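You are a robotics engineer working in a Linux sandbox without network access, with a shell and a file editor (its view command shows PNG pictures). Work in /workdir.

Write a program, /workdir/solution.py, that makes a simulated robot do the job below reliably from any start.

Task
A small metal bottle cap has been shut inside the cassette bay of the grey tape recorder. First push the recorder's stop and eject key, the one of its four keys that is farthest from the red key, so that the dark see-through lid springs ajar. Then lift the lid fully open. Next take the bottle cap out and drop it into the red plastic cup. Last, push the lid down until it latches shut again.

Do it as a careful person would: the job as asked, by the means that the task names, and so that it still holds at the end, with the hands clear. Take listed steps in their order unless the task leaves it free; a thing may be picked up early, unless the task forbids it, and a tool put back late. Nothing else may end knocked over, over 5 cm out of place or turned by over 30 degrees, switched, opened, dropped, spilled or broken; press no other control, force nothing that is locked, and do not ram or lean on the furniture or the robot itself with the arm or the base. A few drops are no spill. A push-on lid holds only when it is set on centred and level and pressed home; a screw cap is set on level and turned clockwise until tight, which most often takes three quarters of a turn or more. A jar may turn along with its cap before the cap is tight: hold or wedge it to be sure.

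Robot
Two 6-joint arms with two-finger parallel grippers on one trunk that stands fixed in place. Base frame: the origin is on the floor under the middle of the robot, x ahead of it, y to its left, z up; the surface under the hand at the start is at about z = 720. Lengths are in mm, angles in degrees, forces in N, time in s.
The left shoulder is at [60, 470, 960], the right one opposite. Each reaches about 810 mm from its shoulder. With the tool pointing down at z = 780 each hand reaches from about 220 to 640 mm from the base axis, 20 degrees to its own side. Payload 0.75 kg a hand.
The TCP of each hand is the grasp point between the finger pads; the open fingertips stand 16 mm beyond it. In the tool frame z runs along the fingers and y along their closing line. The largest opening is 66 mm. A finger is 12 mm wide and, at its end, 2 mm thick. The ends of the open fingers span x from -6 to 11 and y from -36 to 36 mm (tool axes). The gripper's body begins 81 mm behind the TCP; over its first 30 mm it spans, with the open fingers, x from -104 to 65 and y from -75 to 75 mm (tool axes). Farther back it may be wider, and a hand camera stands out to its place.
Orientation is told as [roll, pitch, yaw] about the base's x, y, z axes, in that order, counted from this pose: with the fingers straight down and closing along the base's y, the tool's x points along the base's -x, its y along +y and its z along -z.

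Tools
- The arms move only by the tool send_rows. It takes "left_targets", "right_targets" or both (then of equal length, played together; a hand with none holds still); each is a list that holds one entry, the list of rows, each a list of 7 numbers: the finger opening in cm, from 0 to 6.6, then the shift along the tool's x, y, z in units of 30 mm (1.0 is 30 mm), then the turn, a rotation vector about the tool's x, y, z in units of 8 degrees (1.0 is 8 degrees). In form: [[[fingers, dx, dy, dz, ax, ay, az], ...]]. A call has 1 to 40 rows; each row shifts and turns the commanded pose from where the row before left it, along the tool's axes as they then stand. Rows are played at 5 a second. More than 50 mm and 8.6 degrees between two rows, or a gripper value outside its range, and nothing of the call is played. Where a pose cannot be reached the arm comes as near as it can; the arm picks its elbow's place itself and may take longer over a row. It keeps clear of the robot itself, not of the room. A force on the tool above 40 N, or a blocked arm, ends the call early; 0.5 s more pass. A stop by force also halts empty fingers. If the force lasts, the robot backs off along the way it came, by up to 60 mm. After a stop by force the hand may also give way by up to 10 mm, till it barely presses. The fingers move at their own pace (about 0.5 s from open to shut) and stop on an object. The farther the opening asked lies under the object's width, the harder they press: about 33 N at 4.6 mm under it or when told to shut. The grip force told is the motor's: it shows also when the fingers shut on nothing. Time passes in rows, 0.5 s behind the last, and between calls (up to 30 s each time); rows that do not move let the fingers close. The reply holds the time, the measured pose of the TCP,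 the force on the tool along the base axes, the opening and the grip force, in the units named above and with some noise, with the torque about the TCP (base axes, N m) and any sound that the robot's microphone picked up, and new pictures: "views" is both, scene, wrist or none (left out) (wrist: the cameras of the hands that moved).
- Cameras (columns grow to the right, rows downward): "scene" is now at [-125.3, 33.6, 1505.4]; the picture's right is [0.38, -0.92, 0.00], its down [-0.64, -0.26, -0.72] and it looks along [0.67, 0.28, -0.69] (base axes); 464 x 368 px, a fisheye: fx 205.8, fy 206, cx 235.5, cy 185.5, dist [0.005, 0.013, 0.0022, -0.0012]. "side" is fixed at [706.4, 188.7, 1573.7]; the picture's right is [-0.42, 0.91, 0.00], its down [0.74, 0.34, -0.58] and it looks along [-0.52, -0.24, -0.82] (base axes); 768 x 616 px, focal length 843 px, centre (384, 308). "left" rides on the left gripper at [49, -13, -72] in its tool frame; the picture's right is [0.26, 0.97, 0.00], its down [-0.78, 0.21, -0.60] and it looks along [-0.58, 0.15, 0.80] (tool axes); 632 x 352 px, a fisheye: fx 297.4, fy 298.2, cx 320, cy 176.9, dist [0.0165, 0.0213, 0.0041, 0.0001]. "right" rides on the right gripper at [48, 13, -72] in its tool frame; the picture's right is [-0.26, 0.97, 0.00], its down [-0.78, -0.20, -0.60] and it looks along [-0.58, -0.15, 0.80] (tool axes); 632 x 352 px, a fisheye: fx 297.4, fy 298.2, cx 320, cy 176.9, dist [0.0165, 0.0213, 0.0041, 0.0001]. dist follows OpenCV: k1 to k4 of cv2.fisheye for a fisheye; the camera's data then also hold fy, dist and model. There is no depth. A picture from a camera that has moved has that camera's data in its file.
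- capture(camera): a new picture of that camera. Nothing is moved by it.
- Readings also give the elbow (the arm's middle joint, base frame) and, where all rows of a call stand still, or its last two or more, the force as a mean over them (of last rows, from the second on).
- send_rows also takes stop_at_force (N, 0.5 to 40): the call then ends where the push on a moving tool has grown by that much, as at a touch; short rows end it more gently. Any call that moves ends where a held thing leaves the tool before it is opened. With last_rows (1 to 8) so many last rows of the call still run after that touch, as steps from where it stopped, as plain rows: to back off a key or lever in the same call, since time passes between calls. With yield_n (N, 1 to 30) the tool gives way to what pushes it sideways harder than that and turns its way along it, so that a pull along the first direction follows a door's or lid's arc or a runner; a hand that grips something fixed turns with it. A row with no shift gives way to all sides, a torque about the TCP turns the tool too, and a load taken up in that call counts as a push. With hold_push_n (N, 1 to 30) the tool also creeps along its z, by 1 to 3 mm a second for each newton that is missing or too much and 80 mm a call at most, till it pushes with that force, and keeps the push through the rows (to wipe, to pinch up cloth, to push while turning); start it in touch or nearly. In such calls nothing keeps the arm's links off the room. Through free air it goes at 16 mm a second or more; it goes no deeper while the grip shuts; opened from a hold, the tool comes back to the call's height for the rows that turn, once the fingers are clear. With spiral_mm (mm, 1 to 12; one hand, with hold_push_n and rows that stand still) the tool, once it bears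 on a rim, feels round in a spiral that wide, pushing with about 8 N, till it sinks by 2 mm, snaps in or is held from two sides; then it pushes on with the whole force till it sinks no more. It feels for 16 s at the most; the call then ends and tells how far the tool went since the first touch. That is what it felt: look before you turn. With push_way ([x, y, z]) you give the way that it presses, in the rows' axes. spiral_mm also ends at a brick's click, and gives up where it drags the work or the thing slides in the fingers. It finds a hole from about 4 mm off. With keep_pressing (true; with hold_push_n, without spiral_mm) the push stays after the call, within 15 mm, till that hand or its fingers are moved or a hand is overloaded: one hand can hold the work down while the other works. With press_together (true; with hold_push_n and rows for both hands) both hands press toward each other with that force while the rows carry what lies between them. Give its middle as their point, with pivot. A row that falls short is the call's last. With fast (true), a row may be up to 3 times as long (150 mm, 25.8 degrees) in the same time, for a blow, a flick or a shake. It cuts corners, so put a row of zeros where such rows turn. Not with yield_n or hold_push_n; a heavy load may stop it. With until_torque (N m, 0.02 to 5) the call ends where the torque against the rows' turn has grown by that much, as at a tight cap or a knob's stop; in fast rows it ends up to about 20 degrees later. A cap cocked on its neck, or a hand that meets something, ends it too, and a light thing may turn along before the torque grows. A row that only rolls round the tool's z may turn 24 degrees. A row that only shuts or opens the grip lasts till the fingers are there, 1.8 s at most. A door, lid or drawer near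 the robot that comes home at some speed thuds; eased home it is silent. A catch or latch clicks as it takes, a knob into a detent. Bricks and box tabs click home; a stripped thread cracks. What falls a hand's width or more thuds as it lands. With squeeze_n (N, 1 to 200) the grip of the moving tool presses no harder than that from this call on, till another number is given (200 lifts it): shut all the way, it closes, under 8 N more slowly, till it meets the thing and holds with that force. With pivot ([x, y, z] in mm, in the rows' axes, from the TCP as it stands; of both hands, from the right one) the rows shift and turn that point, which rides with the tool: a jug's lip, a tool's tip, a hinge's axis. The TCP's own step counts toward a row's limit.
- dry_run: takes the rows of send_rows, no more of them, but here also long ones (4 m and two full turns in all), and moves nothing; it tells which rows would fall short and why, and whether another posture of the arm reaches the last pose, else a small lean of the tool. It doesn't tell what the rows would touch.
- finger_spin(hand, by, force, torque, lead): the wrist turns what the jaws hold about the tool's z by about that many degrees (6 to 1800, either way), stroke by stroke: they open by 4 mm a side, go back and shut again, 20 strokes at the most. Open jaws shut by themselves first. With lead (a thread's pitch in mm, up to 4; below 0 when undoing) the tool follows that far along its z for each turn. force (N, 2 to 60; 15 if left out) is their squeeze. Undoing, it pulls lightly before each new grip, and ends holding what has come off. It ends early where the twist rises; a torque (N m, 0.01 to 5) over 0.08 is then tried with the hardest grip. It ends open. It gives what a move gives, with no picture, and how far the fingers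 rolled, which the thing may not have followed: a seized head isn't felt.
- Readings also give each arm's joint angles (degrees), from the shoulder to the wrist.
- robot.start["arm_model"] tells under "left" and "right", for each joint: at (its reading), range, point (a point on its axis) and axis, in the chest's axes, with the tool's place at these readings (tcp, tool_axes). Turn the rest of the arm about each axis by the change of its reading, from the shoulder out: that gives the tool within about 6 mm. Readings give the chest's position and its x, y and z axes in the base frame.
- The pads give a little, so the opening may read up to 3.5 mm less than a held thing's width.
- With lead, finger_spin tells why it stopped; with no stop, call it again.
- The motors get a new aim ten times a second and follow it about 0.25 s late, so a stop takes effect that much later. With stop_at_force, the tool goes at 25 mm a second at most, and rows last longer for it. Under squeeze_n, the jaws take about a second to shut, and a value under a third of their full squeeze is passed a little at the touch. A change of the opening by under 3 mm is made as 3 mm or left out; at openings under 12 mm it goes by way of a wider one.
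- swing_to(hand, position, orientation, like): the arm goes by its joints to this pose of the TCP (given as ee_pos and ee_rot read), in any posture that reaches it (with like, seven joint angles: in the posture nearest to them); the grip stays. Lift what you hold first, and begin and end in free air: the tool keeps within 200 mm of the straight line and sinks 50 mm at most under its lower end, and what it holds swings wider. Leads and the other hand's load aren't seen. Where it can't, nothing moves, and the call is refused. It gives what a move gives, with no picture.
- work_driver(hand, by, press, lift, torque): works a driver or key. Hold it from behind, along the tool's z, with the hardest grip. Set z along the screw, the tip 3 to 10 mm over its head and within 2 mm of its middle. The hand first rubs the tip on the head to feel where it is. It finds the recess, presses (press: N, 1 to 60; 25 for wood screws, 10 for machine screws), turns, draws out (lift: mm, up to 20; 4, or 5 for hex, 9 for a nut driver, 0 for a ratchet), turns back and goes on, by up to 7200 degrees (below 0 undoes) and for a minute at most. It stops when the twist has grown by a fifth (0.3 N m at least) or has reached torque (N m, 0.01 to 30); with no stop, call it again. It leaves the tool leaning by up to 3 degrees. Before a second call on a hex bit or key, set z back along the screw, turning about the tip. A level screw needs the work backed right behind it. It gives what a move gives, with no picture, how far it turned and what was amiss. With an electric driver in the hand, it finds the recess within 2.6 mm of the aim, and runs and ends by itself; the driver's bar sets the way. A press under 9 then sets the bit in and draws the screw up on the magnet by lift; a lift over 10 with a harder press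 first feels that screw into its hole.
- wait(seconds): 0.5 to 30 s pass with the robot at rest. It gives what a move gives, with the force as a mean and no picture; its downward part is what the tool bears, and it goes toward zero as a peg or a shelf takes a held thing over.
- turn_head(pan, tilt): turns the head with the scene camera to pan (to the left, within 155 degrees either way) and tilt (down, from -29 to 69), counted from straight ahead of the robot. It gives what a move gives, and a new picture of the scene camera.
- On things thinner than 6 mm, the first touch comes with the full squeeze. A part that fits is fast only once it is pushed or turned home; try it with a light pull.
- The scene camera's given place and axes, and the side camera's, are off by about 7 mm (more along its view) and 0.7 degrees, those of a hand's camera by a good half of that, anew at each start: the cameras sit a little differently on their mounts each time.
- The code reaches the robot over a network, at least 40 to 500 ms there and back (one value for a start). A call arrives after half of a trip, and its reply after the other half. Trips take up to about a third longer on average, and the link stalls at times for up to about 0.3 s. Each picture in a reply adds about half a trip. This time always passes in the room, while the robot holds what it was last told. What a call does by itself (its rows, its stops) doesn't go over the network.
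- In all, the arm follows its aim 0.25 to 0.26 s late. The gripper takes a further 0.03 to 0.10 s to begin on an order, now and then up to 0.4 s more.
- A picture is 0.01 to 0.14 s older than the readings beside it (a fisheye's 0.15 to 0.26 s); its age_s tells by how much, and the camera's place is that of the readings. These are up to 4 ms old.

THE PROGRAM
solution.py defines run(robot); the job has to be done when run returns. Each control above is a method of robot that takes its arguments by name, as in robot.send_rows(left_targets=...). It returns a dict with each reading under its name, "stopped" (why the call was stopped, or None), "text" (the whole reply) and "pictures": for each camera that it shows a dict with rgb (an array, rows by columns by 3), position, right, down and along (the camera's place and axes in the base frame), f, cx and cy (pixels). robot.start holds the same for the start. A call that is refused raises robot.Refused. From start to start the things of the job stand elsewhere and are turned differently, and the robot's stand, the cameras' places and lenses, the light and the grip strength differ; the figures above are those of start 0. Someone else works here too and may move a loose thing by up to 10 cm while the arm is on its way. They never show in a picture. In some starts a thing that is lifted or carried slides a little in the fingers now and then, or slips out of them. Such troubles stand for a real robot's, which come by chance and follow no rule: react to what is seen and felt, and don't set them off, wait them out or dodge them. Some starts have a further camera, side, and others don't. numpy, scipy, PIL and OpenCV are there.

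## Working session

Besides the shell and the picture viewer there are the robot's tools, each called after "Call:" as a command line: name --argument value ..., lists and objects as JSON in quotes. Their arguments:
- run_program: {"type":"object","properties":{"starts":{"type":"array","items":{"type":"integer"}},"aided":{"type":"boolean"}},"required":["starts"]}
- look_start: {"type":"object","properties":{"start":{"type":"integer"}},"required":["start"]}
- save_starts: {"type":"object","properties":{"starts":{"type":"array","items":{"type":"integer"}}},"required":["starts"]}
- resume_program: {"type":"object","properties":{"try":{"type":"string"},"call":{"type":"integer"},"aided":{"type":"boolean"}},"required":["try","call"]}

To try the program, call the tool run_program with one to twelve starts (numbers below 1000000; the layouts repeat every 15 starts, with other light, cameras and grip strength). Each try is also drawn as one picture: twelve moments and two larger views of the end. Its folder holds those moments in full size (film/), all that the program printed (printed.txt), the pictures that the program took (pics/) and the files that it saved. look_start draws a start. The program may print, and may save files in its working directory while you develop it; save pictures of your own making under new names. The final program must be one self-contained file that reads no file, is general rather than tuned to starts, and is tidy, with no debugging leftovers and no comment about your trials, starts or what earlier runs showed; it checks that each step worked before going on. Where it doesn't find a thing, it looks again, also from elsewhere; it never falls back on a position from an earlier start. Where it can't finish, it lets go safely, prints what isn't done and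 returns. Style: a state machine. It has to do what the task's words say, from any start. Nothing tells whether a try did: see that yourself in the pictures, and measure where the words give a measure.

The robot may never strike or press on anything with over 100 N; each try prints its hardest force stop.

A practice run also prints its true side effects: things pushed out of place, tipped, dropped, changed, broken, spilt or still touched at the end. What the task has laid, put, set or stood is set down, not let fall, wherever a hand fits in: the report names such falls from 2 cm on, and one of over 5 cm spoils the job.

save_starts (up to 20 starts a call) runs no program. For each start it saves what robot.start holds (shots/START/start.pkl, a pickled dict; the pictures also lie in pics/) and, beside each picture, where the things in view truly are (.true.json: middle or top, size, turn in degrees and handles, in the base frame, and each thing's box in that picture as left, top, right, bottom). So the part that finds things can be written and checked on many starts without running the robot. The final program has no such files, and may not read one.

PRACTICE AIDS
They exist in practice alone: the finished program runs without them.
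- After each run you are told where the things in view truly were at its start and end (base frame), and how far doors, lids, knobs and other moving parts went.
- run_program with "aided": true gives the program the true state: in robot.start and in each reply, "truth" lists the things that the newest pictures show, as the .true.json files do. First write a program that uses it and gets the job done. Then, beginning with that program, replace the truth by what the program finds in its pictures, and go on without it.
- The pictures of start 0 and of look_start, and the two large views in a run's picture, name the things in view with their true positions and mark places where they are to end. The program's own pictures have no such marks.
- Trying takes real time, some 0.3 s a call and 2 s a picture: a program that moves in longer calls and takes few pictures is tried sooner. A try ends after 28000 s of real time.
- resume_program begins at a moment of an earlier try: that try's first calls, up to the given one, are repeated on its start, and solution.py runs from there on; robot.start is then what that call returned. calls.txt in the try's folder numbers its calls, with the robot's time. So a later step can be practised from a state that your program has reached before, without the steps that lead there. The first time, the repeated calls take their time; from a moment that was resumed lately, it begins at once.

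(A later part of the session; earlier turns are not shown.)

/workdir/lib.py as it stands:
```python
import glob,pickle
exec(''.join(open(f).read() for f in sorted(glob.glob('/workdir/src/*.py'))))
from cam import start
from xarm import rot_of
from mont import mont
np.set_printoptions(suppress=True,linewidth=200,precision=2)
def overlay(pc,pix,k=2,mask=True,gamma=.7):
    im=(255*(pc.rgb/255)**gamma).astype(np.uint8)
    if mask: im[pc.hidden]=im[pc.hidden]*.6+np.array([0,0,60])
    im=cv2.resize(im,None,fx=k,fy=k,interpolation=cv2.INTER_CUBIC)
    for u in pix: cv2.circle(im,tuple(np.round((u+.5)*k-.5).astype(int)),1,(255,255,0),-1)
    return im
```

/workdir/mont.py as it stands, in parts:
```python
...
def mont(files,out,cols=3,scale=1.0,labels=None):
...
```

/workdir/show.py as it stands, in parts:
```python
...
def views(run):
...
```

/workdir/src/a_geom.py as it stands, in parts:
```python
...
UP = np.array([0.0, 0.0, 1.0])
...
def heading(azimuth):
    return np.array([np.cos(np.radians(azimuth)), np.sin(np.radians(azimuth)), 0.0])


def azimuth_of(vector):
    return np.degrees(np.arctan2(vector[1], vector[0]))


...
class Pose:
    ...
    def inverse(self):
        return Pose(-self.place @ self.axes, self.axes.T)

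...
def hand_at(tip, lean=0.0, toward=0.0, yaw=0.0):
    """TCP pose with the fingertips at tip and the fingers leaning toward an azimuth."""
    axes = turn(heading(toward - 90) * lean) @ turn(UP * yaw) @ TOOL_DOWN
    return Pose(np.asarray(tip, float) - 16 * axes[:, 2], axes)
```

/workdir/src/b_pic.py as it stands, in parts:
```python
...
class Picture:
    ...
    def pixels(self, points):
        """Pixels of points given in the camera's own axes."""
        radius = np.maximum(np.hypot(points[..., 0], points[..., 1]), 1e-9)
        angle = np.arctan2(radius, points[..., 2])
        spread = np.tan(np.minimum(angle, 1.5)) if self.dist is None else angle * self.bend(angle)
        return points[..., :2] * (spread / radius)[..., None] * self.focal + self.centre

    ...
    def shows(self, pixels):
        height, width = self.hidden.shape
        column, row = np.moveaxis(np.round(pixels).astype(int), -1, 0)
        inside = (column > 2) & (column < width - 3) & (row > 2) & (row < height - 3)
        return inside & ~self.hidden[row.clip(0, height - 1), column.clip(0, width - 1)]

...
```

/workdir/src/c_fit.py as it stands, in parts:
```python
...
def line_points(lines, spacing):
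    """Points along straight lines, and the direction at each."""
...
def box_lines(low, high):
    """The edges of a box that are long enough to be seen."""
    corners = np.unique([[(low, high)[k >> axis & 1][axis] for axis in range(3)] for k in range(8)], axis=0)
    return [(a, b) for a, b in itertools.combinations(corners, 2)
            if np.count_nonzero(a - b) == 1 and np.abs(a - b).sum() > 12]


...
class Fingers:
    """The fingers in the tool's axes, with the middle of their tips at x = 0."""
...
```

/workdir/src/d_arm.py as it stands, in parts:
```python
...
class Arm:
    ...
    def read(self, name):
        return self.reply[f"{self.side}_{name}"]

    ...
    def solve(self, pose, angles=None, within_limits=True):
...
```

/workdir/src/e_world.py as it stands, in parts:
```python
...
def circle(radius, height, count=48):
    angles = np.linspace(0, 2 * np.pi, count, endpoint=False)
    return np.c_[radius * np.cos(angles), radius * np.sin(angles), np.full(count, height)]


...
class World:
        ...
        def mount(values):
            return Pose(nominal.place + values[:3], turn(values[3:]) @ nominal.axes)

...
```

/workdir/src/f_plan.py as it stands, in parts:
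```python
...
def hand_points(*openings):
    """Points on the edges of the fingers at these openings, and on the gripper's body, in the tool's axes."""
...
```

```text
truly, parts that move: tape stop and eject button slides from 0 (shut) to 4 (open) mm: -0 at the start, -0 to 3.8 on the way, -0 at the end; cassette lid turns from 0 (shut) to 100 (open) degrees: -0 at the start, -0 to 100 on the way, 100 at the end; tape record button slides from 0 (shut) to 4 (open) mm: -0 at the start, -0 to -0 on the way, -0 at the end; tape play button slides from 0 (shut) to 4 (open) mm: -0 at the start, -0 to -0 on the way, -0 at the end; tape rewind button slides from 0 (shut) to 4 (open) mm: -0 at the start, -0 to -0 on the way, -0 at the end
ue [ 505.5 -146.4  771.    -1.6  100.    64.1  -21.4    4.     3.2    0.7   -2.6] n 292 q 0.74
find_cap: OutOfReach()
== back_off
  #130 grip (66,) {} w 65.5 F 0.1 moved [ 1.2  1.  -0.2] 
  #131 t336 r move [ 467.8 -161.3  930. ] err [-2.2 -1.8 -1.3] w 65.5   
giving up
                                                                                                                                                                                                                                                                                                                                                                                                                                                                                                                                                                                                                                                                                                                                                                                                                                                                                                                                                                                                                                                                                                                                                                                                                                                                                                                                                                                                                                      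                                                                                                                                                                                                                                                                                                                                                                                                                                                                                                                                      
prepare find_recorder find_cup press_key open_lid find_cap take_cap back_off find_recorder find_cap take_cap drop_cap back_off find_recorder find_cup drop_cap back_off find_recorder find_cap back_off find_recorder find_cap back_off find_recorder find_cap back_off find_recorder find_cap back_off find_recorder find_cap back_off

start 5: the program ran to its end; ended at 327 s after 145 calls; force stops 0; side effects: crown cap is still touched; crown cap does not stay where it was left; picture: runs/013_start5/film.png
truly, at the start (base frame, mm): tape stop and eject button middle [582.0, -79.0, 777.0], slid to -0.0 (shut 0.0, open 4.0); cassette lid middle [516.0, -130.0, 775.0], turned to -0.0 degrees (shut 0.0, open 100.0); plastic cup middle [348.0, 132.0, 770.0], turned 79.0 degrees; lid middle [370.0, 220.0, 930.0], turned 90.0 degrees; recorder plug middle [360.0, -10.0, 754.0], turned 90.0 degrees; water bottle middle [370.0, 220.0, 826.0], turned 90.0 degrees; recorder cord middle [476.0, 3.0, 733.0]; tape recorder middle [490.0, -130.0, 746.0], turned 90.0 degrees; tape rewind button middle [582.0, -113.0, 777.0], slid to -0.0 (shut 0.0, open 4.0); tape play button middle [582.0, -147.0, 777.0], slid to -0.0 (shut 0.0, open 4.0); tape record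 button middle [582.0, -181.0, 777.0], slid to -0.0 (shut 0.0, open 4.0); record cleaning mat middle [650.0, 135.0, 721.0], turned 90.0 degrees; headphones middle [516.0, -385.0, 758.0], turned -90.0 degrees
truly, at the end (base frame, mm): tape stop and eject button middle [582.0, -79.0, 777.0], slid to -0.0 (shut 0.0, open 4.0); cassette lid middle [463.0, -130.0, 820.0], turned to 97.2 degrees (shut 0.0, open 100.0); bottle cap middle [349.0, 149.0, 931.0], turned 163.0 degrees; plastic cup middle [348.0, 132.0, 770.0], turned 79.0 degrees; lid middle [370.0, 220.0, 930.0], turned 90.0 degrees; water bottle middle [370.0, 220.0, 826.0], turned 90.0 degrees; recorder plug middle [360.0, -10.0, 754.0], turned 90.0 degrees; recorder cord middle [476.0, 3.0, 733.0]; tape recorder middle [490.0, -130.0, 746.0], turned 90.0 degrees; record cleaning mat middle [650.0, 135.0, 721.0], turned 90.0 degrees; tape rewind button middle [582.0, -113.0, 777.0], slid to -0.0 (shut 0.0, open 4.0); tape play button middle [582.0, -147.0, 777.0], slid to -0.0 (shut 0.0, open 4.0); tape record button middle [582.0, -181.0, 777.0], slid to -0.0 (shut 0.0, open 4.0)
truly, parts that move: tape stop and eject button slides from 0 (shut) to 4 (open) mm: -0 at the start, -0 to 3.3 on the way, -0 at the end; cassette lid turns from 0 (shut) to 100 (open) degrees: -0 at the start, -0 to 97.3 on the way, 97.2 at the end; tape rewind button slides from 0 (shut) to 4 (open) mm: -0 at the start, -0 to -0 on the way, -0 at the end; tape play button slides from 0 (shut) to 4 (open) mm: -0 at the start, -0 to -0 on the way, -0 at the end; tape record button slides from 0 (shut) to 4 (open) mm: -0 at the start, -0 to -0 on the way, -0 at the end
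] w 29.1   
  #143 look  LID 97.2 cap [350, 149, 917] cup [348, 132, 770] der [490, -130, 746]
drop_cap: Retry('the cup is not where it was')
== back_off
  #144 t326 r move [338.  144.7 944.7] err [-1.   1.3  1.7] w 29.1   
giving up
                                                                                                                                                                                                                                                                                                                                                                                                                                                                                                                                                                                                                                                                                                                                                                                                                                                                                                                                                                                                                                                                                                                                                                                                                                                                                                                                                                                                                                                                                                                                                                                                                                                                                                                                                                                                                                                                                                                                                                            
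prepare find_recorder find_cup press_key back_off find_recorder press_key open_lid find_cap take_cap drop_cap back_off find_recorder find_cup drop_cap back_off find_recorder find_cup drop_cap back_off find_recorder find_cup drop_cap back_off find_recorder find_cup drop_cap back_off find_recorder find_cup drop_cap back_off find_recorder find_cup drop_cap back_off

start 6: the program ran to its end; ended at 312 s after 134 calls; force stops 1, the hardest at 40 N; side effects: crown cap is still touched; crown cap does not stay where it was left; picture: runs/013_start6/film.png
truly, at the start (base frame, mm): tape stop and eject button middle [582.0, -79.0, 777.0], slid to -0.0 (shut 0.0, open 4.0); cassette lid middle [516.0, -130.0, 775.0], turned to -0.0 degrees (shut 0.0, open 100.0); plastic cup middle [347.0, 119.0, 770.0], turned 109.0 degrees; lid middle [370.0, 220.0, 930.0], turned 90.0 degrees; tape record button middle [582.0, -181.0, 777.0], slid to -0.0 (shut 0.0, open 4.0); headphones middle [516.0, -385.0, 758.0], turned -90.0 degrees; water bottle middle [370.0, 220.0, 826.0], turned 90.0 degrees; tape recorder middle [490.0, -130.0, 746.0], turned 90.0 degrees; tape play button middle [582.0, -147.0, 777.0], slid to -0.0 (shut 0.0, open 4.0); tape rewind button middle [582.0, -113.0, 777.0], slid to -0.0 (shut 0.0, open 4.0); recorder plug middle [360.0, -10.0, 754.0], turned 90.0 degrees; flight case plug middle [360.0, -500.0, 754.0], turned 90.0 degrees; recorder cord middle [476.0, 2.0, 733.0]; cassette middle [715.0, -250.0, 725.0], turned 107.0 degrees; flight case cord middle [478.0, -567.0, 735.0]; sponge middle [730.0, -400.0, 736.0]
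truly, at the end (base frame, mm): tape stop and eject button middle [582.0, -79.0, 777.0], slid to -0.0 (shut 0.0, open 4.0); cassette lid middle [461.0, -130.0, 820.0], turned to 100.0 degrees (shut 0.0, open 100.0); bottle cap middle [354.0, 138.0, 931.0], turned 164.0 degrees; plastic cup middle [347.0, 119.0, 770.0], turned 109.0 degrees; lid middle [370.0, 220.0, 930.0], turned 90.0 degrees; water bottle middle [370.0, 220.0, 826.0], turned 90.0 degrees; recorder plug middle [360.0, -10.0, 754.0], turned 90.0 degrees; recorder cord middle [476.0, 2.0, 733.0]; tape recorder middle [490.0, -130.0, 746.0], turned 90.0 degrees; tape rewind button middle [582.0, -113.0, 777.0], slid to -0.0 (shut 0.0, open 4.0); record cleaning mat middle [650.0, 135.0, 721.0], turned 90.0 degrees; tape play button middle [582.0, -147.0, 777.0], slid to -0.0 (shut 0.0, open 4.0); tape record button middle [582.0, -181.0, 777.0], slid to -0.0 (shut 0.0, open 4.0)
truly, parts that move: tape stop and eject button slides from 0 (shut) to 4 (open) mm: -0 at the start, -0 to 4 on the way, -0 at the end; cassette lid turns from 0 (shut) to 100 (open) degrees: -0 at the start, -0 to 100 on the way, 100 at the end; tape record button slides from 0 (shut) to 4 (open) mm: -0 at the start, -0 to -0 on the way, -0 at the end; tape play button slides from 0 (shut) to 4 (open) mm: -0 at the start, -0 to -0 on the way, -0 at the end; tape rewind button slides from 0 (shut) to 4 (open) mm: -0 at the start, -0 to -0 on the way, -0 at the end
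] w 27.0   
  #132 look  LID 100.0 cap [355, 139, 919] cup [347, 119, 770] der [490, -130, 746]
drop_cap: Retry('the cup is not where it was')
== back_off
  #133 t312 r move [345.7 129.3 936.6] err [-0.5  0.1 -2.1] w 27.0   
giving up
                                                                                                                                                                                                                                                                                                                                                                                                                                                                                                                                                                                                                                                                                                                                                                                                                                                                                                                                                                                                                                                                                                                                                                                                                                                                                                                                                                                                                                                                                                                                                                                                                                                                                                                                                                                                                                                                                                                                                                            
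prepare find_recorder find_cup press_key open_lid find_cap take_cap drop_cap back_off find_recorder find_cup drop_cap back_off find_recorder find_cup drop_cap back_off find_recorder find_cup drop_cap back_off find_recorder find_cup drop_cap back_off find_recorder find_cup drop_cap back_off find_recorder drop_cap back_off find_recorder find_cup drop_cap back_off

start 7: the program ran to its end; ended at 244 s after 90 calls; force stops 0; side effects: none; picture: runs/013_start7/film.png
truly, at the start (base frame, mm): tape stop and eject button middle [532.0, -129.0, 777.0], slid to -0.0 (shut 0.0, open 4.0); cassette lid middle [466.0, -180.0, 775.0], turned to -0.0 degrees (shut 0.0, open 100.0); plastic cup middle [299.0, 54.0, 770.0], turned 1.0 degrees; lid middle [320.0, 170.0, 930.0], turned 90.0 degrees; water bottle middle [320.0, 170.0, 826.0], turned 90.0 degrees; recorder plug middle [310.0, -60.0, 754.0], turned 90.0 degrees; recorder cord middle [426.0, -48.0, 733.0]; tape record button middle [532.0, -231.0, 777.0], slid to -0.0 (shut 0.0, open 4.0); tape recorder middle [440.0, -180.0, 746.0], turned 90.0 degrees; tape play button middle [532.0, -197.0, 777.0], slid to -0.0 (shut 0.0, open 4.0); headphones middle [466.0, -435.0, 758.0], turned -90.0 degrees; tape rewind button middle [532.0, -163.0, 777.0], slid to -0.0 (shut 0.0, open 4.0); record cleaning mat middle [600.0, 85.0, 721.0], turned 90.0 degrees; flight case plug middle [310.0, -550.0, 754.0], turned 90.0 degrees; cassette middle [665.0, -300.0, 725.0], turned 107.0 degrees
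truly, at the end (base frame, mm): tape stop and eject button middle [532.0, -129.0, 777.0], slid to -0.0 (shut 0.0, open 4.0); cassette lid middle [412.0, -180.0, 820.0], turned to 99.1 degrees (shut 0.0, open 100.0); bottle cap middle [348.0, 113.0, 723.0], turned 23.0 degrees; plastic cup middle [299.0, 54.0, 770.0], turned 1.0 degrees; tape rewind button middle [532.0, -163.0, 777.0], slid to -0.0 (shut 0.0, open 4.0); recorder cord middle [426.0, -48.0, 733.0]; lid middle [320.0, 170.0, 930.0], turned 90.0 degrees; tape play button middle [532.0, -197.0, 777.0], slid to -0.0 (shut 0.0, open 4.0); recorder plug middle [310.0, -60.0, 754.0], turned 90.0 degrees; tape recorder middle [440.0, -180.0, 746.0], turned 90.0 degrees; tape record button middle [532.0, -231.0, 777.0], slid to -0.0 (shut 0.0, open 4.0); water bottle middle [320.0, 170.0, 826.0], turned 90.0 degrees; record cleaning mat middle [600.0, 85.0, 721.0], turned 90.0 degrees; cassette middle [690.0, -160.0, 725.0], turned 81.0 degrees; cassette middle [665.0, -300.0, 725.0], turned 107.0 degrees; headphones middle [466.0, -435.0, 758.0], turned -90.0 degrees
truly, parts that move: tape stop and eject button slides from 0 (shut) to 4 (open) mm: -0 at the start, -0 to 4 on the way, -0 at the end; cassette lid turns from 0 (shut) to 100 (open) degrees: -0 at the start, -0 to 99.2 on the way, 99.1 at the end; tape record button slides from 0 (shut) to 4 (open) mm: -0 at the start, -0 to -0 on the way, -0 at the end; tape play button slides from 0 (shut) to 4 (open) mm: -0 at the start, -0 to -0 on the way, -0 at the end; tape rewind button slides from 0 (shut) to 4 (open) mm: -0 at the start, -0 to -0 on the way, -0 at the end
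306.   53.  990.9] err [  2.4   1.2 -10.9] w 65.8   
  #86 look  LID 99.1 cap [348, 113, 723] cup [299, 54, 770] der [440, -180, 746]
  #87 t240 r move [ 304.7 -106.2  990.9] err [ 1.5 -0.3 -8.8] w 65.8   
  #88 look  LID 99.1 cap [348, 113, 723] cup [299, 54, 770] der [440, -180, 746]
  #89 t243 r move [453.7 -55.3 990.9] err [ -0.9  -1.2 -14.9] w 65.8   
  #90 look  LID 99.1 cap [348, 113, 723] cup [299, 54, 770] der [440, -180, 746]
                                                                                                                                                                                                                                                                                                                                                                                                                                                                                                                                                                                                                                                                                                                                                                                                                                                                                                                                                                                                                                                                                                                                                                                                                                                                                                                                                                                                                                                                                                                                                                                                                                                                                                                                                                                                                                                                                                                                                                            
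prepare find_recorder find_cup press_key open_lid find_cap take_cap drop_cap back_off find_recorder find_cup drop_cap back_off find_recorder find_cup find_cap
```

```bash
cd /workdir && for s in 1 3 4 7; do echo "--- start $s"; grep -n -B4 -A3 "left the tool" runs/013_start$s/printed.txt | cut -c1-150 | grep -v "fit "; done; echo ---5; grep -n -m1 -B12 -A1 "press_key:" runs/013_start5/printed.txt | cut -c1-170; echo ---6; grep -n -B8 -A5 "stopped in" runs/013_start6/printed.txt | cut -c1-220; grep -h "grip (0,) {'squeeze': 6" runs/013*/printed.txt
```

```text
--- start 1
109-== find_cup
110-  #76 t188 r move [ 416.4   26.7 1003.1] err [ 0.4 -0.3 -0.7] w 29.4   
111-  #77 look  LID 100.0 cap [421, 36, 997] cup [321, 56, 770] der [489, -180, 746]
112-== drop_cap
113:  #78 t192 r move [322.7  38.  942.3] err [25.  -0.9 13.5] w 0.3 thud stopped in row 9 (right hand): the held thing left the tool; the commanded p
114-drop_cap: Retry('the move was stopped')
115-== back_off
116-  #79 grip (42.0,) {} w 41.9 F 0.0 moved [0.  0.1 0. ] 
--- start 3
129-drop_cap: Retry('the cup is not where it was')
130-== back_off
131-  #88 t206 r move [423.7 128.6 947.9] err [ 0.1 -0.7  1. ] w 28.1   
132-== find_recorder
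133:  #90 t215 r move [ 380. -130. 1016.] err [-0.3  0.2  1.4] w 12.2 thud stopped in row 34 (right hand): the held thing left the tool; the commanded
134-  #91 look  LID 100.0 cap [368, -149, 775] cup [435, 133, 770] der [490, -130, 746]
136-  #92 t220 r move [ 427.8 -143.8  975.8] err [  1.7   3.1 -10.5] w 0.0   
--- start 4
68-  #47 look  LID 100.0 cap [458, -130, 757] cup [377, 128, 770] der [440, -130, 746]
70-  #48 t109 r move [ 455.7 -129.4  763.8] err [0.9 0.9 4. ] w 41.8   
71-  #49 grip (0,) {'squeeze': 6} w 29.6 F 3.2 moved [1.2 0.  0. ] 
72:  #50 t117 r move [ 455.7 -129.4  810.8] err [  1.6   0.9 -11.2] w 0.0  stopped in row 7 (right hand): the held thing left the tool; the commanded 
73-take_cap: Retry('the move was stopped')
74-== back_off
75-  #51 grip (42.0,) {} w 41.8 F 0.0 moved [0.1 0.1 0.1] 
--
120-== find_cup
121-  #82 t202 r move [386.3  15.9 999.5] err [-0.5 -1.5 -1.1] w 28.5   
122-  #83 look  LID 100.0 cap [399, 12, 990] cup [377, 128, 770] der [440, -130, 746]
123-== drop_cap
124:  #84 t206 r move [372.6 143.8 916.9] err [  9.6 -40.1  33.9] w 0.0 thud stopped in row 8 (right hand): the held thing left the tool; the commande
125-drop_cap: Retry('the move was stopped')
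126-== back_off
127-  #85 grip (42.0,) {} w 42.4 F 0.0 moved [0.1 0.  0.1] 
--- start 7
97-drop_cap: Retry('the cup is not where it was')
98-== back_off
99-  #68 t181 r move [295.7  57.1 933.3] err [ 1.4 -2.   0.2] w 29.0   
100-== find_recorder
101:  #70 t188 r move [ 380. -130. 1016.] err [-25.3  90.  -38.5] w 0.0 thud stopped in row 18 (right hand): the held thing left the tool; the command
102-  #71 look  LID 99.1 cap [348, 113, 723] cup [299, 54, 770] der [440, -180, 746]
103-  #72 t198 r move [ 330.   -0. 1016.] err [ -0.4   1.9 -19.1] w 0.0   
104-  #73 look  LID 99.1 cap [348, 113, 723] cup [299, 54, 770] der [440, -180, 746]
---5
10-  #8 look  LID -0.0 cup [348, 132, 770] der [490, -130, 746]
11-     fit True [ 500.  -127.1  770.7   -0.5   -0.8    4.5   -0.4    2.8    0.2    2.5   -0.1] n 404 q 0.58
12-== find_cup
13-  #9 t22 r move [409.4  12.1 999.4] err [-0.1  0.2 -1.4] w 65.9   
14-  #10 look  LID -0.0 cup [348, 132, 770] der [490, -130, 746]
15-== press_key
16-  #11 t27 r move [ 475.5 -116.6  913.9] err [-0.   0.4 -0.1] w 65.9   
17-  #12 look  LID -0.0 cup [348, 132, 770] der [490, -130, 746]
18-     fit True [ 500.  -126.9  770.8   -0.4   -1.     4.8   -2.     1.5    0.6    2.2    0. ] n 379 q 0.64
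19-  #13 t31 r move [585.8 -76.3 869.8] err [ 1.1 -0.6 -1.1] w 65.9   
20-  #14 look  LID -0.0 cup [348, 132, 770] der [490, -130, 746]
21-     fit False [ 499.9 -126.   770.7    0.7   -1.     5.2   -3.5    1.2    0.4    2.1    1.1] n 34 q 0.76
22:press_key: Retry('the recorder is not where it was')
23-== back_off
---6
157-  #107 t244 r move [ 432.4 -143.1  973.8] err [-0.  -1.3  1.5] w 27.0   
158-  #108 look  LID 100.0 cap [417, -143, 967] cup [347, 119, 770] der [490, -130, 746]
159-     fit True [ 538.9 -144.4  770.4   -0.1  101.    38.2  -12.3    2.5    4.1    1.9   -1.4] n 352 q 0.55
160-== find_cup
161-  #109 t251 r move [375.7  24.  999.8] err [-0.   0.9 -2.7] w 27.0   
162-  #110 look  LID 100.0 cap [390, 20, 995] cup [347, 119, 770] der [490, -130, 746]
163-== drop_cap
164-  #111 t254 r move [345.1 130.1 922.6] err [-0.2  0.7 -1.4] w 27.0   
165:  #112 t256 r move [345.1 130.1 912.6] err [ 0.1 -0.1  2. ] w 27.0  stopped in row 4 (right hand): the force on the tool passed its limit at 40 N (the readings are from after the stop); the commanded pose is now the 
166-drop_cap: Retry('the move was stopped')
167-== back_off
168-  #113 t257 r move [345.2 130.  934.6] err [ -1.5  -1.2 -20. ] w 27.0   
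169-== find_recorder
170-  #115 t266 r move [ 380. -130. 1016.] err [1.4 0.1 2.6] w 27.0   
  #51 grip (0,) {'squeeze': 6} w 28.8 F 7.3 moved [ 1.8  2.  -0.2] 
  #51 grip (0,) {'squeeze': 6} w 29.8 F 5.4 moved [ 1.1  1.7 -0.1] 
  #55 grip (0,) {'squeeze': 6} w 29.7 F 5.3 moved [ 1.1  1.8 -0.2] 
  #49 grip (0,) {'squeeze': 6} w 29.3 F 7.4 moved [ 1.4  0.8 -0.3] 
  #49 grip (0,) {'squeeze': 6} w 29.6 F 3.2 moved [1.2 0.  0. ] 
  #70 grip (0,) {'squeeze': 6} w 29.3 F 6.0 moved [0.5 0.6 0. ] 
  #60 grip (0,) {'squeeze': 6} w 29.4 F 6.1 moved [ 1.6  2.3 -0.4] 
  #51 grip (0,) {'squeeze': 6} w 27.0 F 5.9 moved [ 0.3  0.6 -0.2] 
  #51 grip (0,) {'squeeze': 6} w 29.2 F 4.7 moved [ 0.9  0.5 -0.1] 
```

```bash
cd /workdir && cat > t16.py <<'E'
from show import *
import re
ims=[];lab=[]
for s in range(8):
    t=open(f'runs/013_start{s}/printed.txt').read()
    i=t.find('drop_cap: Retry'); n=int(re.findall(r'#(\d+) look',t[:i])[-1])
    for e,W in views(f'013_start{s}'):
        if e['n']==n:
            ims.append(overlay(W.picture,[],1)); lab.append(f'{s}:{n}'); break
mont(ims,'v/a.png',3,labels=lab)
E
python3 t16.py
```

```text
(no output)
```

View /workdir/v/a.png

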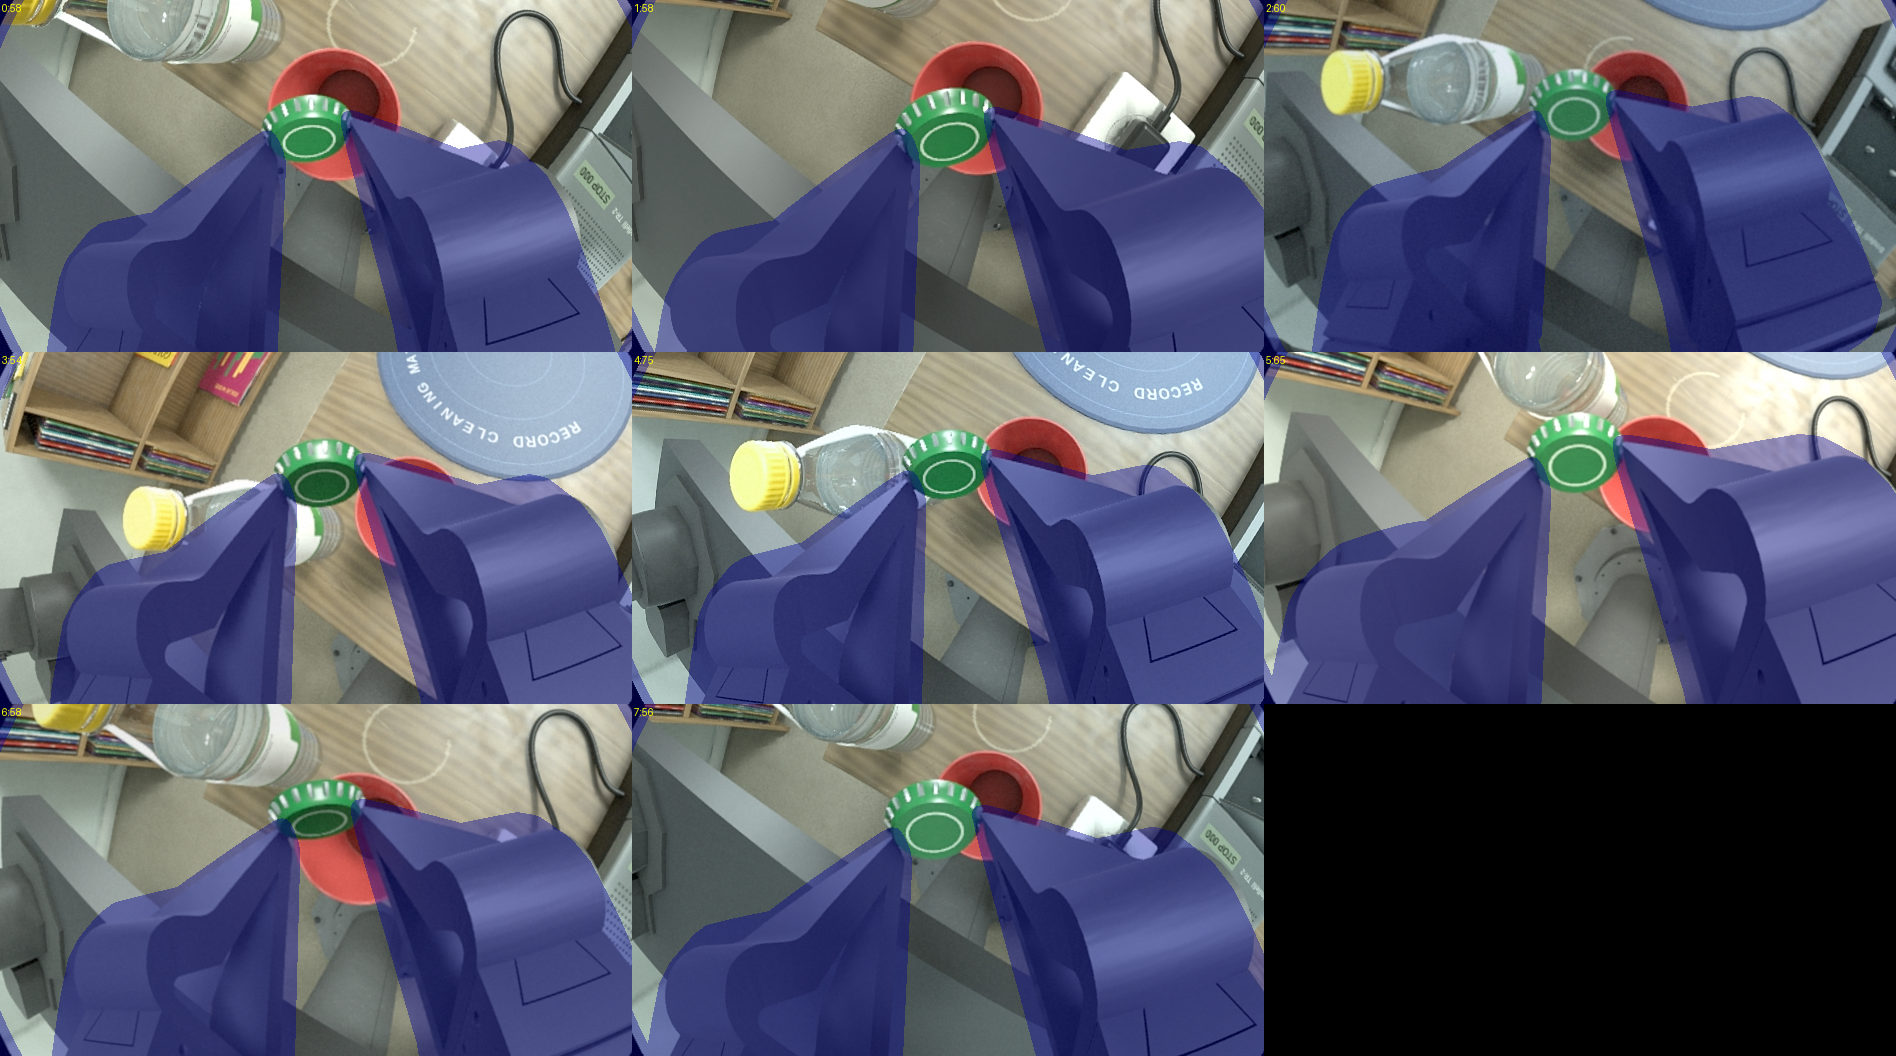

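```bash
cd /workdir && cat > t17.py <<'E'
from show import *
rows=[]
for s in range(8):
    L=pickle.load(open(f'runs/013_start{s}/log.pkl','rb'))
    for e in L:
        r=e['r']
        if 'right_joint angles' in r and e['call']=='send_rows':
            rows.append((r['right_joint angles'][3],np.linalg.norm(r['right_contact_force'])))
            if s==6 and e['n'] in (111,112,113): print(r['text'][:700])
rows=np.array(rows)
for a in range(10,80,5):
    m=(rows[:,0]>=a)&(rows[:,0]<a+5)
    if m.any(): print(a,m.sum(),np.median(rows[m,1]).round(1),rows[m,1].max().round(1))
E
python3 t17.py; python3 show.py 013_start1 90,92,94 1 3; cp v/a.png v/b1.png;  python3 show.py 013_start7 82,84,86 1 3; cp v/a.png v/b2.png; python3 show.py 013_start3 91,93,95 1 3; cp v/a.png v/b3.png; python3 show.py 013_start4 88,90,92 1 3; python3 -c "
import cv2,numpy as np
cv2.imwrite('v/a.png',np.vstack([cv2.resize(cv2.imread(f),(1896,352)) for f in ('v/b1.png','v/b2.png','v/b3.png','v/a.png')]))"; grep look runs/013_start{1,7}/printed.txt | tail -22 | cut -c1-60
```

```text
t: 254.5
left_ee_pos: [324.5, 334.4, 1114.7]
left_ee_rot: [-1.3, -1.1, 0.1]
left_contact_force: [0.4, 0.3, -0.5]
left_mean force: [0.18, -0.06, -0.05]
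left_moment: [-0.01, 0.01, -0.01]
left_gripper_width: 65.9
left_finger_force: 0.0
left_joint angles: [26.7, -12.0, 0.0, 92.6, 0.7, 97.8, 26.8]
left_elbow: [56.1, 472.1, 1265.8]
right_ee_pos: [344.9, 130.8, 921.2]
right_ee_rot: [-6.6, 26.7, -138.1]
right_contact_force: [-14.3, -33.0, -4.6]
right_mean force: [-13.96, -32.43, -5.02]
right_moment: [0.45, -0.05, 0.01]
right_gripper_width: 27.0
right_finger_force: 5.3
right_joint angles: [66.0, 52.3, 0.0, 37.2, -5.0, 63.4, -156.4]
right_elbow: [171.0, -219.8, 1095.9]
right joints allow a turn about 
t: 255.9
left_ee_pos: [324.5, 334.4, 1114.7]
left_ee_rot: [-1.3, -1.1, 0.1]
left_contact_force: [-0.3, -0.3, -0.8]
left_mean force: [-0.41, -0.03, -0.18]
left_moment: [-0.02, -0.01, -0.03]
left_gripper_width: 65.9
left_finger_force: 0.0
left_joint angles: [26.7, -12.0, 0.0, 92.6, 0.7, 97.8, 26.8]
left_elbow: [56.1, 472.1, 1265.8]
right_ee_pos: [345.2, 130.0, 914.6]
right_ee_rot: [-6.4, 26.9, -138.0]
right_contact_force: [5.8, 12.0, 3.0]
right_mean force: [16.07, 35.4, 1.79]
right_moment: [-0.16, 0.1, -0.02]
right_gripper_width: 27.0
right_finger_force: 5.6
right_joint angles: [66.0, 52.0, 0.0, 39.1, -5.3, 61.7, -156.2]
right_elbow: [171.0, -221.1, 1098.0]
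right joints allow a turn about the 
t: 257.1
left_ee_pos: [324.5, 334.4, 1114.7]
left_ee_rot: [-1.3, -1.1, 0.1]
left_contact_force: [0.7, -0.2, 0.7]
left_moment: [-0.01, -0.02, -0.01]
left_gripper_width: 65.9
left_finger_force: 0.1
left_joint angles: [26.7, -12.0, 0.0, 92.6, 0.7, 97.8, 26.8]
left_elbow: [56.1, 472.1, 1265.8]
right_ee_pos: [343.7, 128.8, 914.6]
right_ee_rot: [-5.5, 25.0, -137.1]
right_contact_force: [-15.2, -33.7, -5.6]
right_moment: [0.35, -0.27, 0.0]
right_gripper_width: 27.0
right_finger_force: 5.8
right_joint angles: [66.0, 54.0, 0.0, 34.6, -4.8, 66.2, -157.2]
right_elbow: [173.2, -216.0, 1088.1]
right joints allow a turn about the tool's z of: [330.0, -10.0]
chest position: [-0.1, -0.0, 959.9]
chest axes: 
25 7 28.7 30.1
30 4 36.2 37.4
35 37 29.5 37.2
40 63 13.5 35.9
45 52 15.2 35.5
50 34 8.5 31.8
55 33 20.8 31.2
60 58 14.2 27.8
65 116 18.9 24.3
70 44 12.9 22.4
75 83 18.1 24.6
runs/013_start7/printed.txt:  #31 look  LID 12.2 cup [299, 5
runs/013_start7/printed.txt:  #38 look  LID 99.0 cap [458, -
runs/013_start7/printed.txt:  #40 look  LID 99.0 cap [458, -
runs/013_start7/printed.txt:  #43 look  LID 99.0 cap [458, -
runs/013_start7/printed.txt:  #45 look  LID 99.0 cap [458, -
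runs/013_start7/printed.txt:  #47 look  LID 99.0 cap [458, -
runs/013_start7/printed.txt:  #49 look  LID 99.0 cap [458, -
runs/013_start7/printed.txt:  #56 look  LID 99.1 cap [300, 6
runs/013_start7/printed.txt:  #60 look  LID 99.1 cap [371, -
runs/013_start7/printed.txt:  #62 look  LID 99.1 cap [370, -
runs/013_start7/printed.txt:  #64 look  LID 99.1 cap [415, 1
runs/013_start7/printed.txt:  #67 look  LID 99.1 cap [305, 6
runs/013_start7/printed.txt:  #71 look  LID 99.1 cap [348, 1
runs/013_start7/printed.txt:  #73 look  LID 99.1 cap [348, 1
runs/013_start7/printed.txt:  #75 look  LID 99.1 cap [348, 1
runs/013_start7/printed.txt:  #77 look  LID 99.1 cap [348, 1
runs/013_start7/printed.txt:  #79 look  LID 99.1 cap [348, 1
runs/013_start7/printed.txt:  #82 look  LID 99.1 cap [348, 1
runs/013_start7/printed.txt:  #84 look  LID 99.1 cap [348, 1
runs/013_start7/printed.txt:  #86 look  LID 99.1 cap [348, 1
runs/013_start7/printed.txt:  #88 look  LID 99.1 cap [348, 1
runs/013_start7/printed.txt:  #90 look  LID 99.1 cap [348, 1Traceback (most recent call last):
  File "/workdir/show.py", line 22, in <module>
    mont(ims,'/workdir/v/a.png',cols,labels=lab)
    ~~~~^^^^^^^^^^^^^^^^^^^^^^^^^^^^^^^^^^^^^^^^
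  File "/workdir/mont.py", line 6, in mont
    w=max(i.width for i in ims);h=max(i.height for i in ims)
ValueError: max() iterable argument is empty
```

View /workdir/v/a.png

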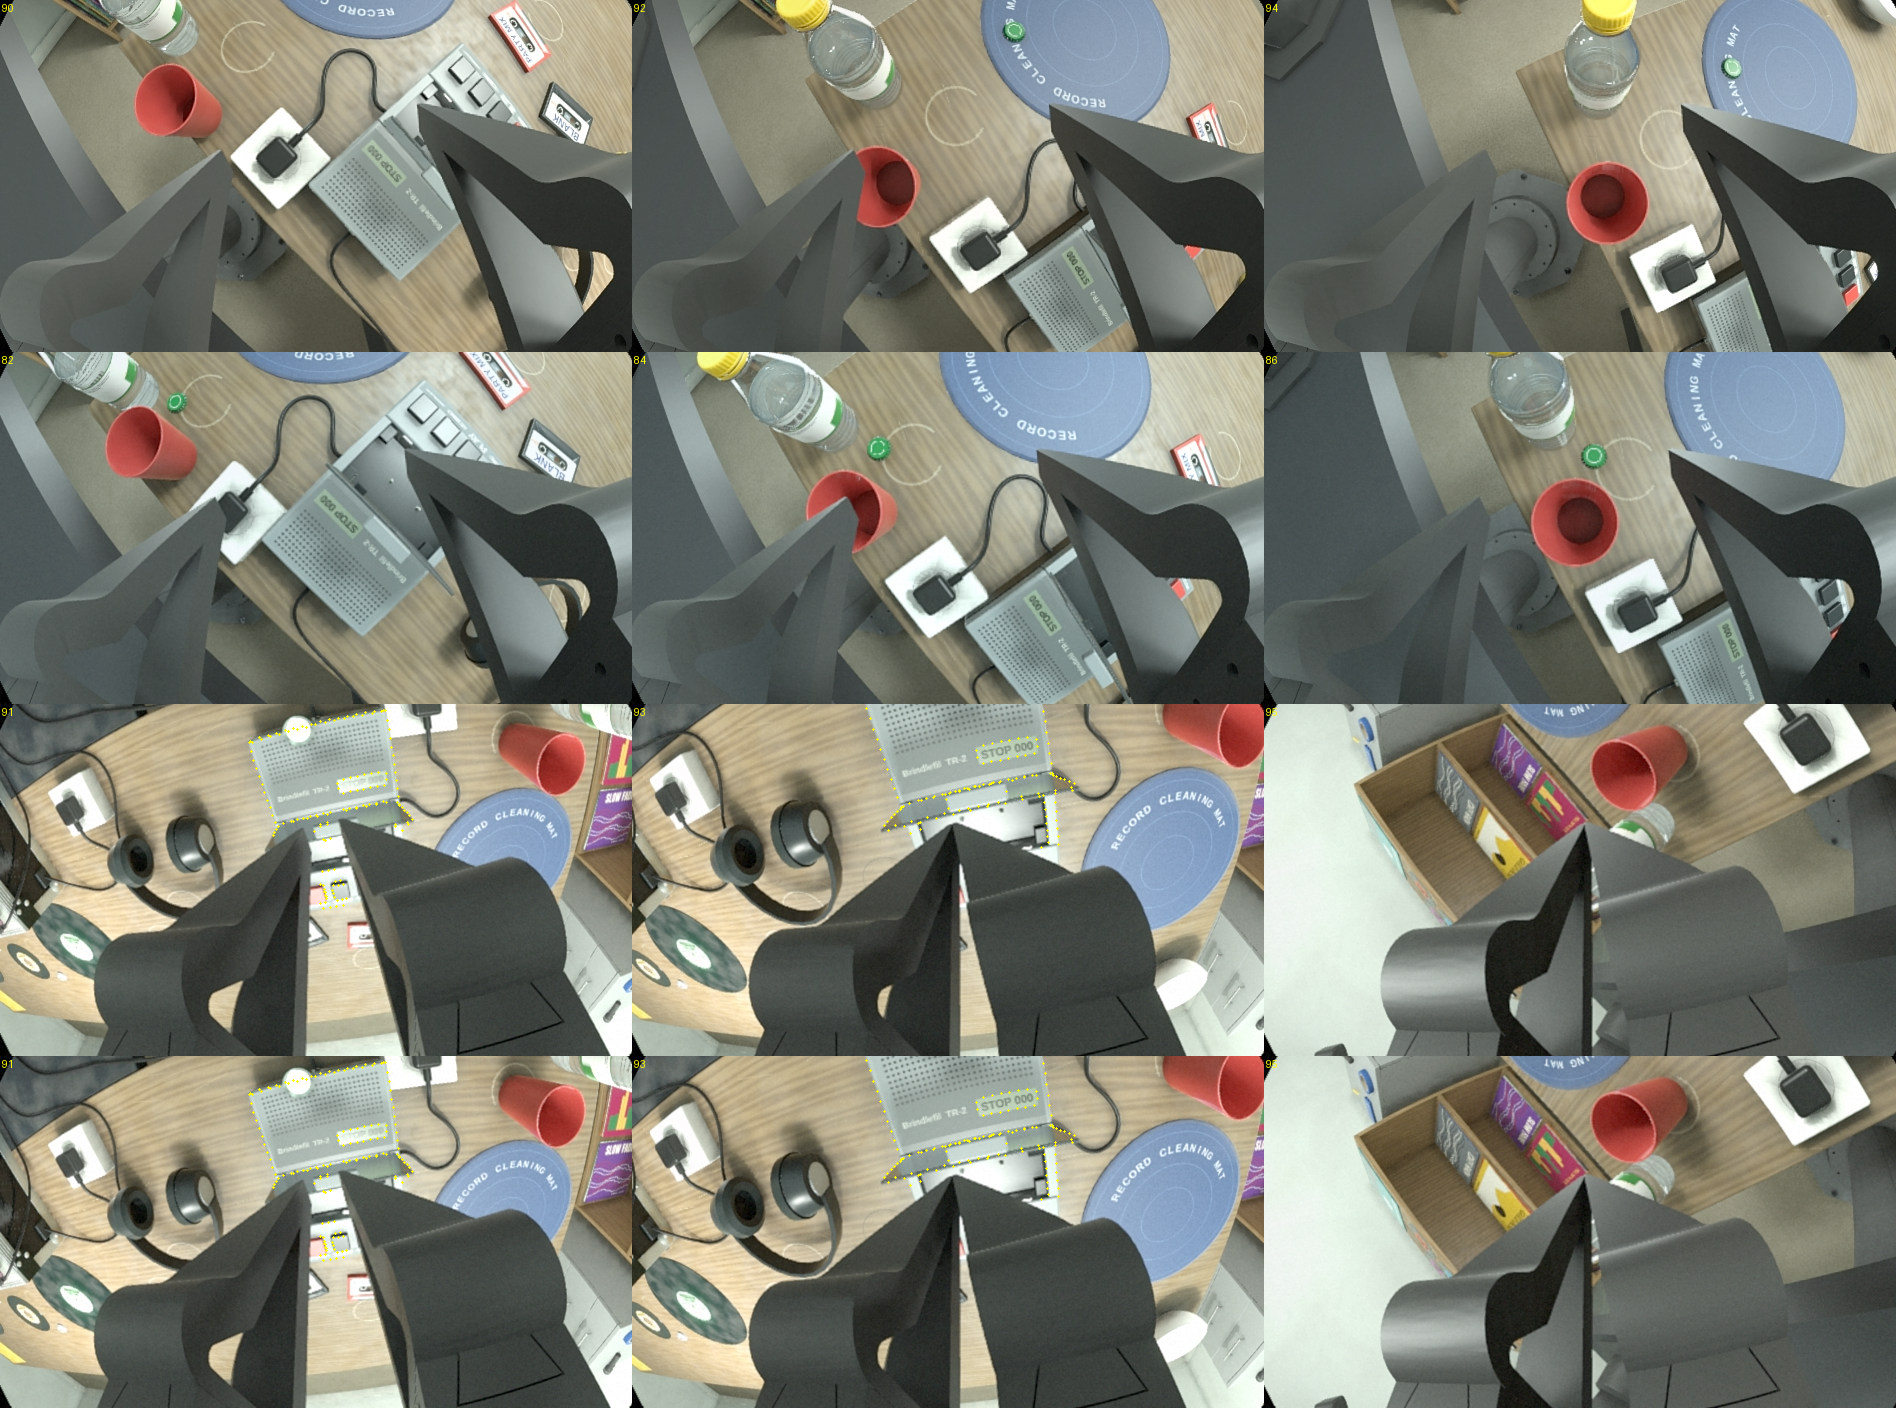

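```bash
cd /workdir && cat > t18.py <<'E'
from show import *
for e,W in views('013_start3'):
    if e['n']==54: break
A=W.arm; P=W.picture
cap=P.pixels(W.mount.inverse()(circle(20,16)))
h=P.hidden.astype(np.uint8); cv2.fillConvexPoly(h,cv2.convexHull(cap.astype(np.int32)),1); P.hidden=h>0
for cup in ([299,54,720],[348,132,720],[435,133,720],[435,220,720]):
    cup=np.array(cup,float); toward=azimuth_of(cup-A.shoulder)
    for lean in range(15,80,5):
        try:
            el=A.solve(hand_at(cup+UP*170,lean,toward,toward+110))[2]
            if el>52: break
        except OutOfReach: pass
    print(cup,'lean',lean,'elbow',round(el))
    for dy in (60,75,90,105,120,135,150):
        o=[]
        for ht,back in ((70,0),(70,30),(35,0),(15,0)):
            pose=hand_at(cup+UP*(100+ht)-heading(toward)*back,lean,toward,toward+dy)
            pix=P.pixels((pose*W.mount).inverse()(circle(36.5,100)+cup))
            o.append(round(P.shows(pix).mean(),2))
        pts=pose(hand_points(44)); 
        print('   ',dy,o,'lowest body',round(pose(np.vstack([line_points(box_lines(*b),6)[0] for b in Fingers.BODY]))[:,2].min()))
E
python3 t18.py
```

```text
[299.  54. 720.] lean 15 elbow 66
    60 [np.float64(0.52), np.float64(0.62), np.float64(0.52), np.float64(0.62)] lowest body 903
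    75 [np.float64(0.52), np.float64(0.65), np.float64(0.58), np.float64(0.62)] lowest body 901
    90 [np.float64(0.56), np.float64(0.65), np.float64(0.56), np.float64(0.67)] lowest body 901
    105 [np.float64(0.62), np.float64(0.67), np.float64(0.58), np.float64(0.69)] lowest body 901
    120 [np.float64(0.58), np.float64(0.6), np.float64(0.54), np.float64(0.69)] lowest body 901
    135 [np.float64(0.54), np.float64(0.56), np.float64(0.62), np.float64(0.71)] lowest body 904
    150 [np.float64(0.52), np.float64(0.54), np.float64(0.65), np.float64(0.69)] lowest body 906
[348. 132. 720.] lean 35 elbow 59
    60 [np.float64(0.62), np.float64(0.6), np.float64(0.48), np.float64(0.54)] lowest body 867
    75 [np.float64(0.69), np.float64(0.56), np.float64(0.44), np.float64(0.54)] lowest body 864
    90 [np.float64(0.52), np.float64(0.56), np.float64(0.5), np.float64(0.56)] lowest body 864
    105 [np.float64(0.58), np.float64(0.6), np.float64(0.52), np.float64(0.58)] lowest body 863
    120 [np.float64(0.48), np.float64(0.56), np.float64(0.52), np.float64(0.62)] lowest body 865
    135 [np.float64(0.44), np.float64(0.56), np.float64(0.54), np.float64(0.62)] lowest body 866
    150 [np.float64(0.42), np.float64(0.54), np.float64(0.56), np.float64(0.65)] lowest body 859
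[435. 133. 720.] lean 45 elbow 54
    60 [np.float64(0.56), np.float64(0.71), np.float64(0.48), np.float64(0.52)] lowest body 848
    75 [np.float64(0.67), np.float64(0.62), np.float64(0.42), np.float64(0.5)] lowest body 844
    90 [np.float64(0.62), np.float64(0.54), np.float64(0.46), np.float64(0.54)] lowest body 844
    105 [np.float64(0.6), np.float64(0.6), np.float64(0.5), np.float64(0.54)] lowest body 842
    120 [np.float64(0.48), np.float64(0.54), np.float64(0.48), np.float64(0.58)] lowest body 845
    135 [np.float64(0.44), np.float64(0.48), np.float64(0.52), np.float64(0.6)] lowest body 842
    150 [np.float64(0.42), np.float64(0.44), np.float64(0.52), np.float64(0.54)] lowest body 833
[435. 220. 720.] lean 75 elbow 47
    60 [np.float64(0.48), np.float64(0.5), np.float64(0.58), np.float64(0.4)] lowest body 789
    75 [np.float64(0.62), np.float64(0.65), np.float64(0.44), np.float64(0.42)] lowest body 785
    90 [np.float64(0.52), np.float64(0.65), np.float64(0.46), np.float64(0.44)] lowest body 785
    105 [np.float64(0.52), np.float64(0.62), np.float64(0.46), np.float64(0.58)] lowest body 782
    120 [np.float64(0.35), np.float64(0.48), np.float64(0.52), np.float64(0.62)] lowest body 784
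    135 [np.float64(0.21), np.float64(0.38), np.float64(0.56), np.float64(0.62)] lowest body 769
    150 [np.float64(0.29), np.float64(0.42), np.float64(0.5), np.float64(0.46)] lowest body 757
```

```bash
cd /workdir && cat > t19.py <<'E'
from show import *
ims=[];lab=[]
for s in range(8):
    k=0
    for e,W in views(f'013_start{s}'):
        w=e['world']['width']
        if 15<w<36 and k<10:
            ims.append(cv2.resize(W.picture.rgb[70:180,250:370],None,fx=1.5,fy=1.5)); lab.append(f"{s} t{e['r'].get('t',0):.0f} {w}"); k+=1
    for _ in range(10-k): ims.append(np.zeros((165,180,3),np.uint8)); lab.append('')
mont(ims,'v/a.png',10,labels=lab)
E
python3 t19.py; python3 -c "
import json
for t in json.load(open('/workdir/shots/3/pics/000_side.true.json'))['things']: print(t['name'],t['centre'],t.get('size'),t.get('foot_top_z'))
"
```

```text
tape stop and eject button [582.0, -79.0, 777.0] None None
cassette lid [516.0, -130.0, 775.0] None None
plastic cup [435.0, 133.0, 770.0] [74.0, 72.0, 100.0] [720.0, 820.0]
lid [370.0, 220.0, 930.0] [32.0, 32.0, 13.0] [923.0, 936.0]
water bottle [370.0, 220.0, 826.0] [64.0, 64.0, 213.0] [720.0, 933.0]
recorder plug [360.0, -10.0, 754.0] [34.0, 38.0, 41.0] [733.0, 774.0]
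tape recorder [490.0, -130.0, 746.0] [150.0, 250.0, 52.0] [720.0, 772.0]
recorder cord [476.0, 2.0, 733.0] None None
tape play button [582.0, -147.0, 777.0] None None
tape record button [582.0, -181.0, 777.0] None None
tape rewind button [582.0, -113.0, 777.0] None None
headphones [516.0, -385.0, 758.0] [180.0, 166.0, 77.0] [720.0, 797.0]
flight case plug [360.0, -500.0, 754.0] [34.0, 38.0, 41.0] [733.0, 774.0]
record cleaning mat [650.0, 135.0, 721.0] [296.0, 296.0, 3.0] [720.0, 723.0]
```

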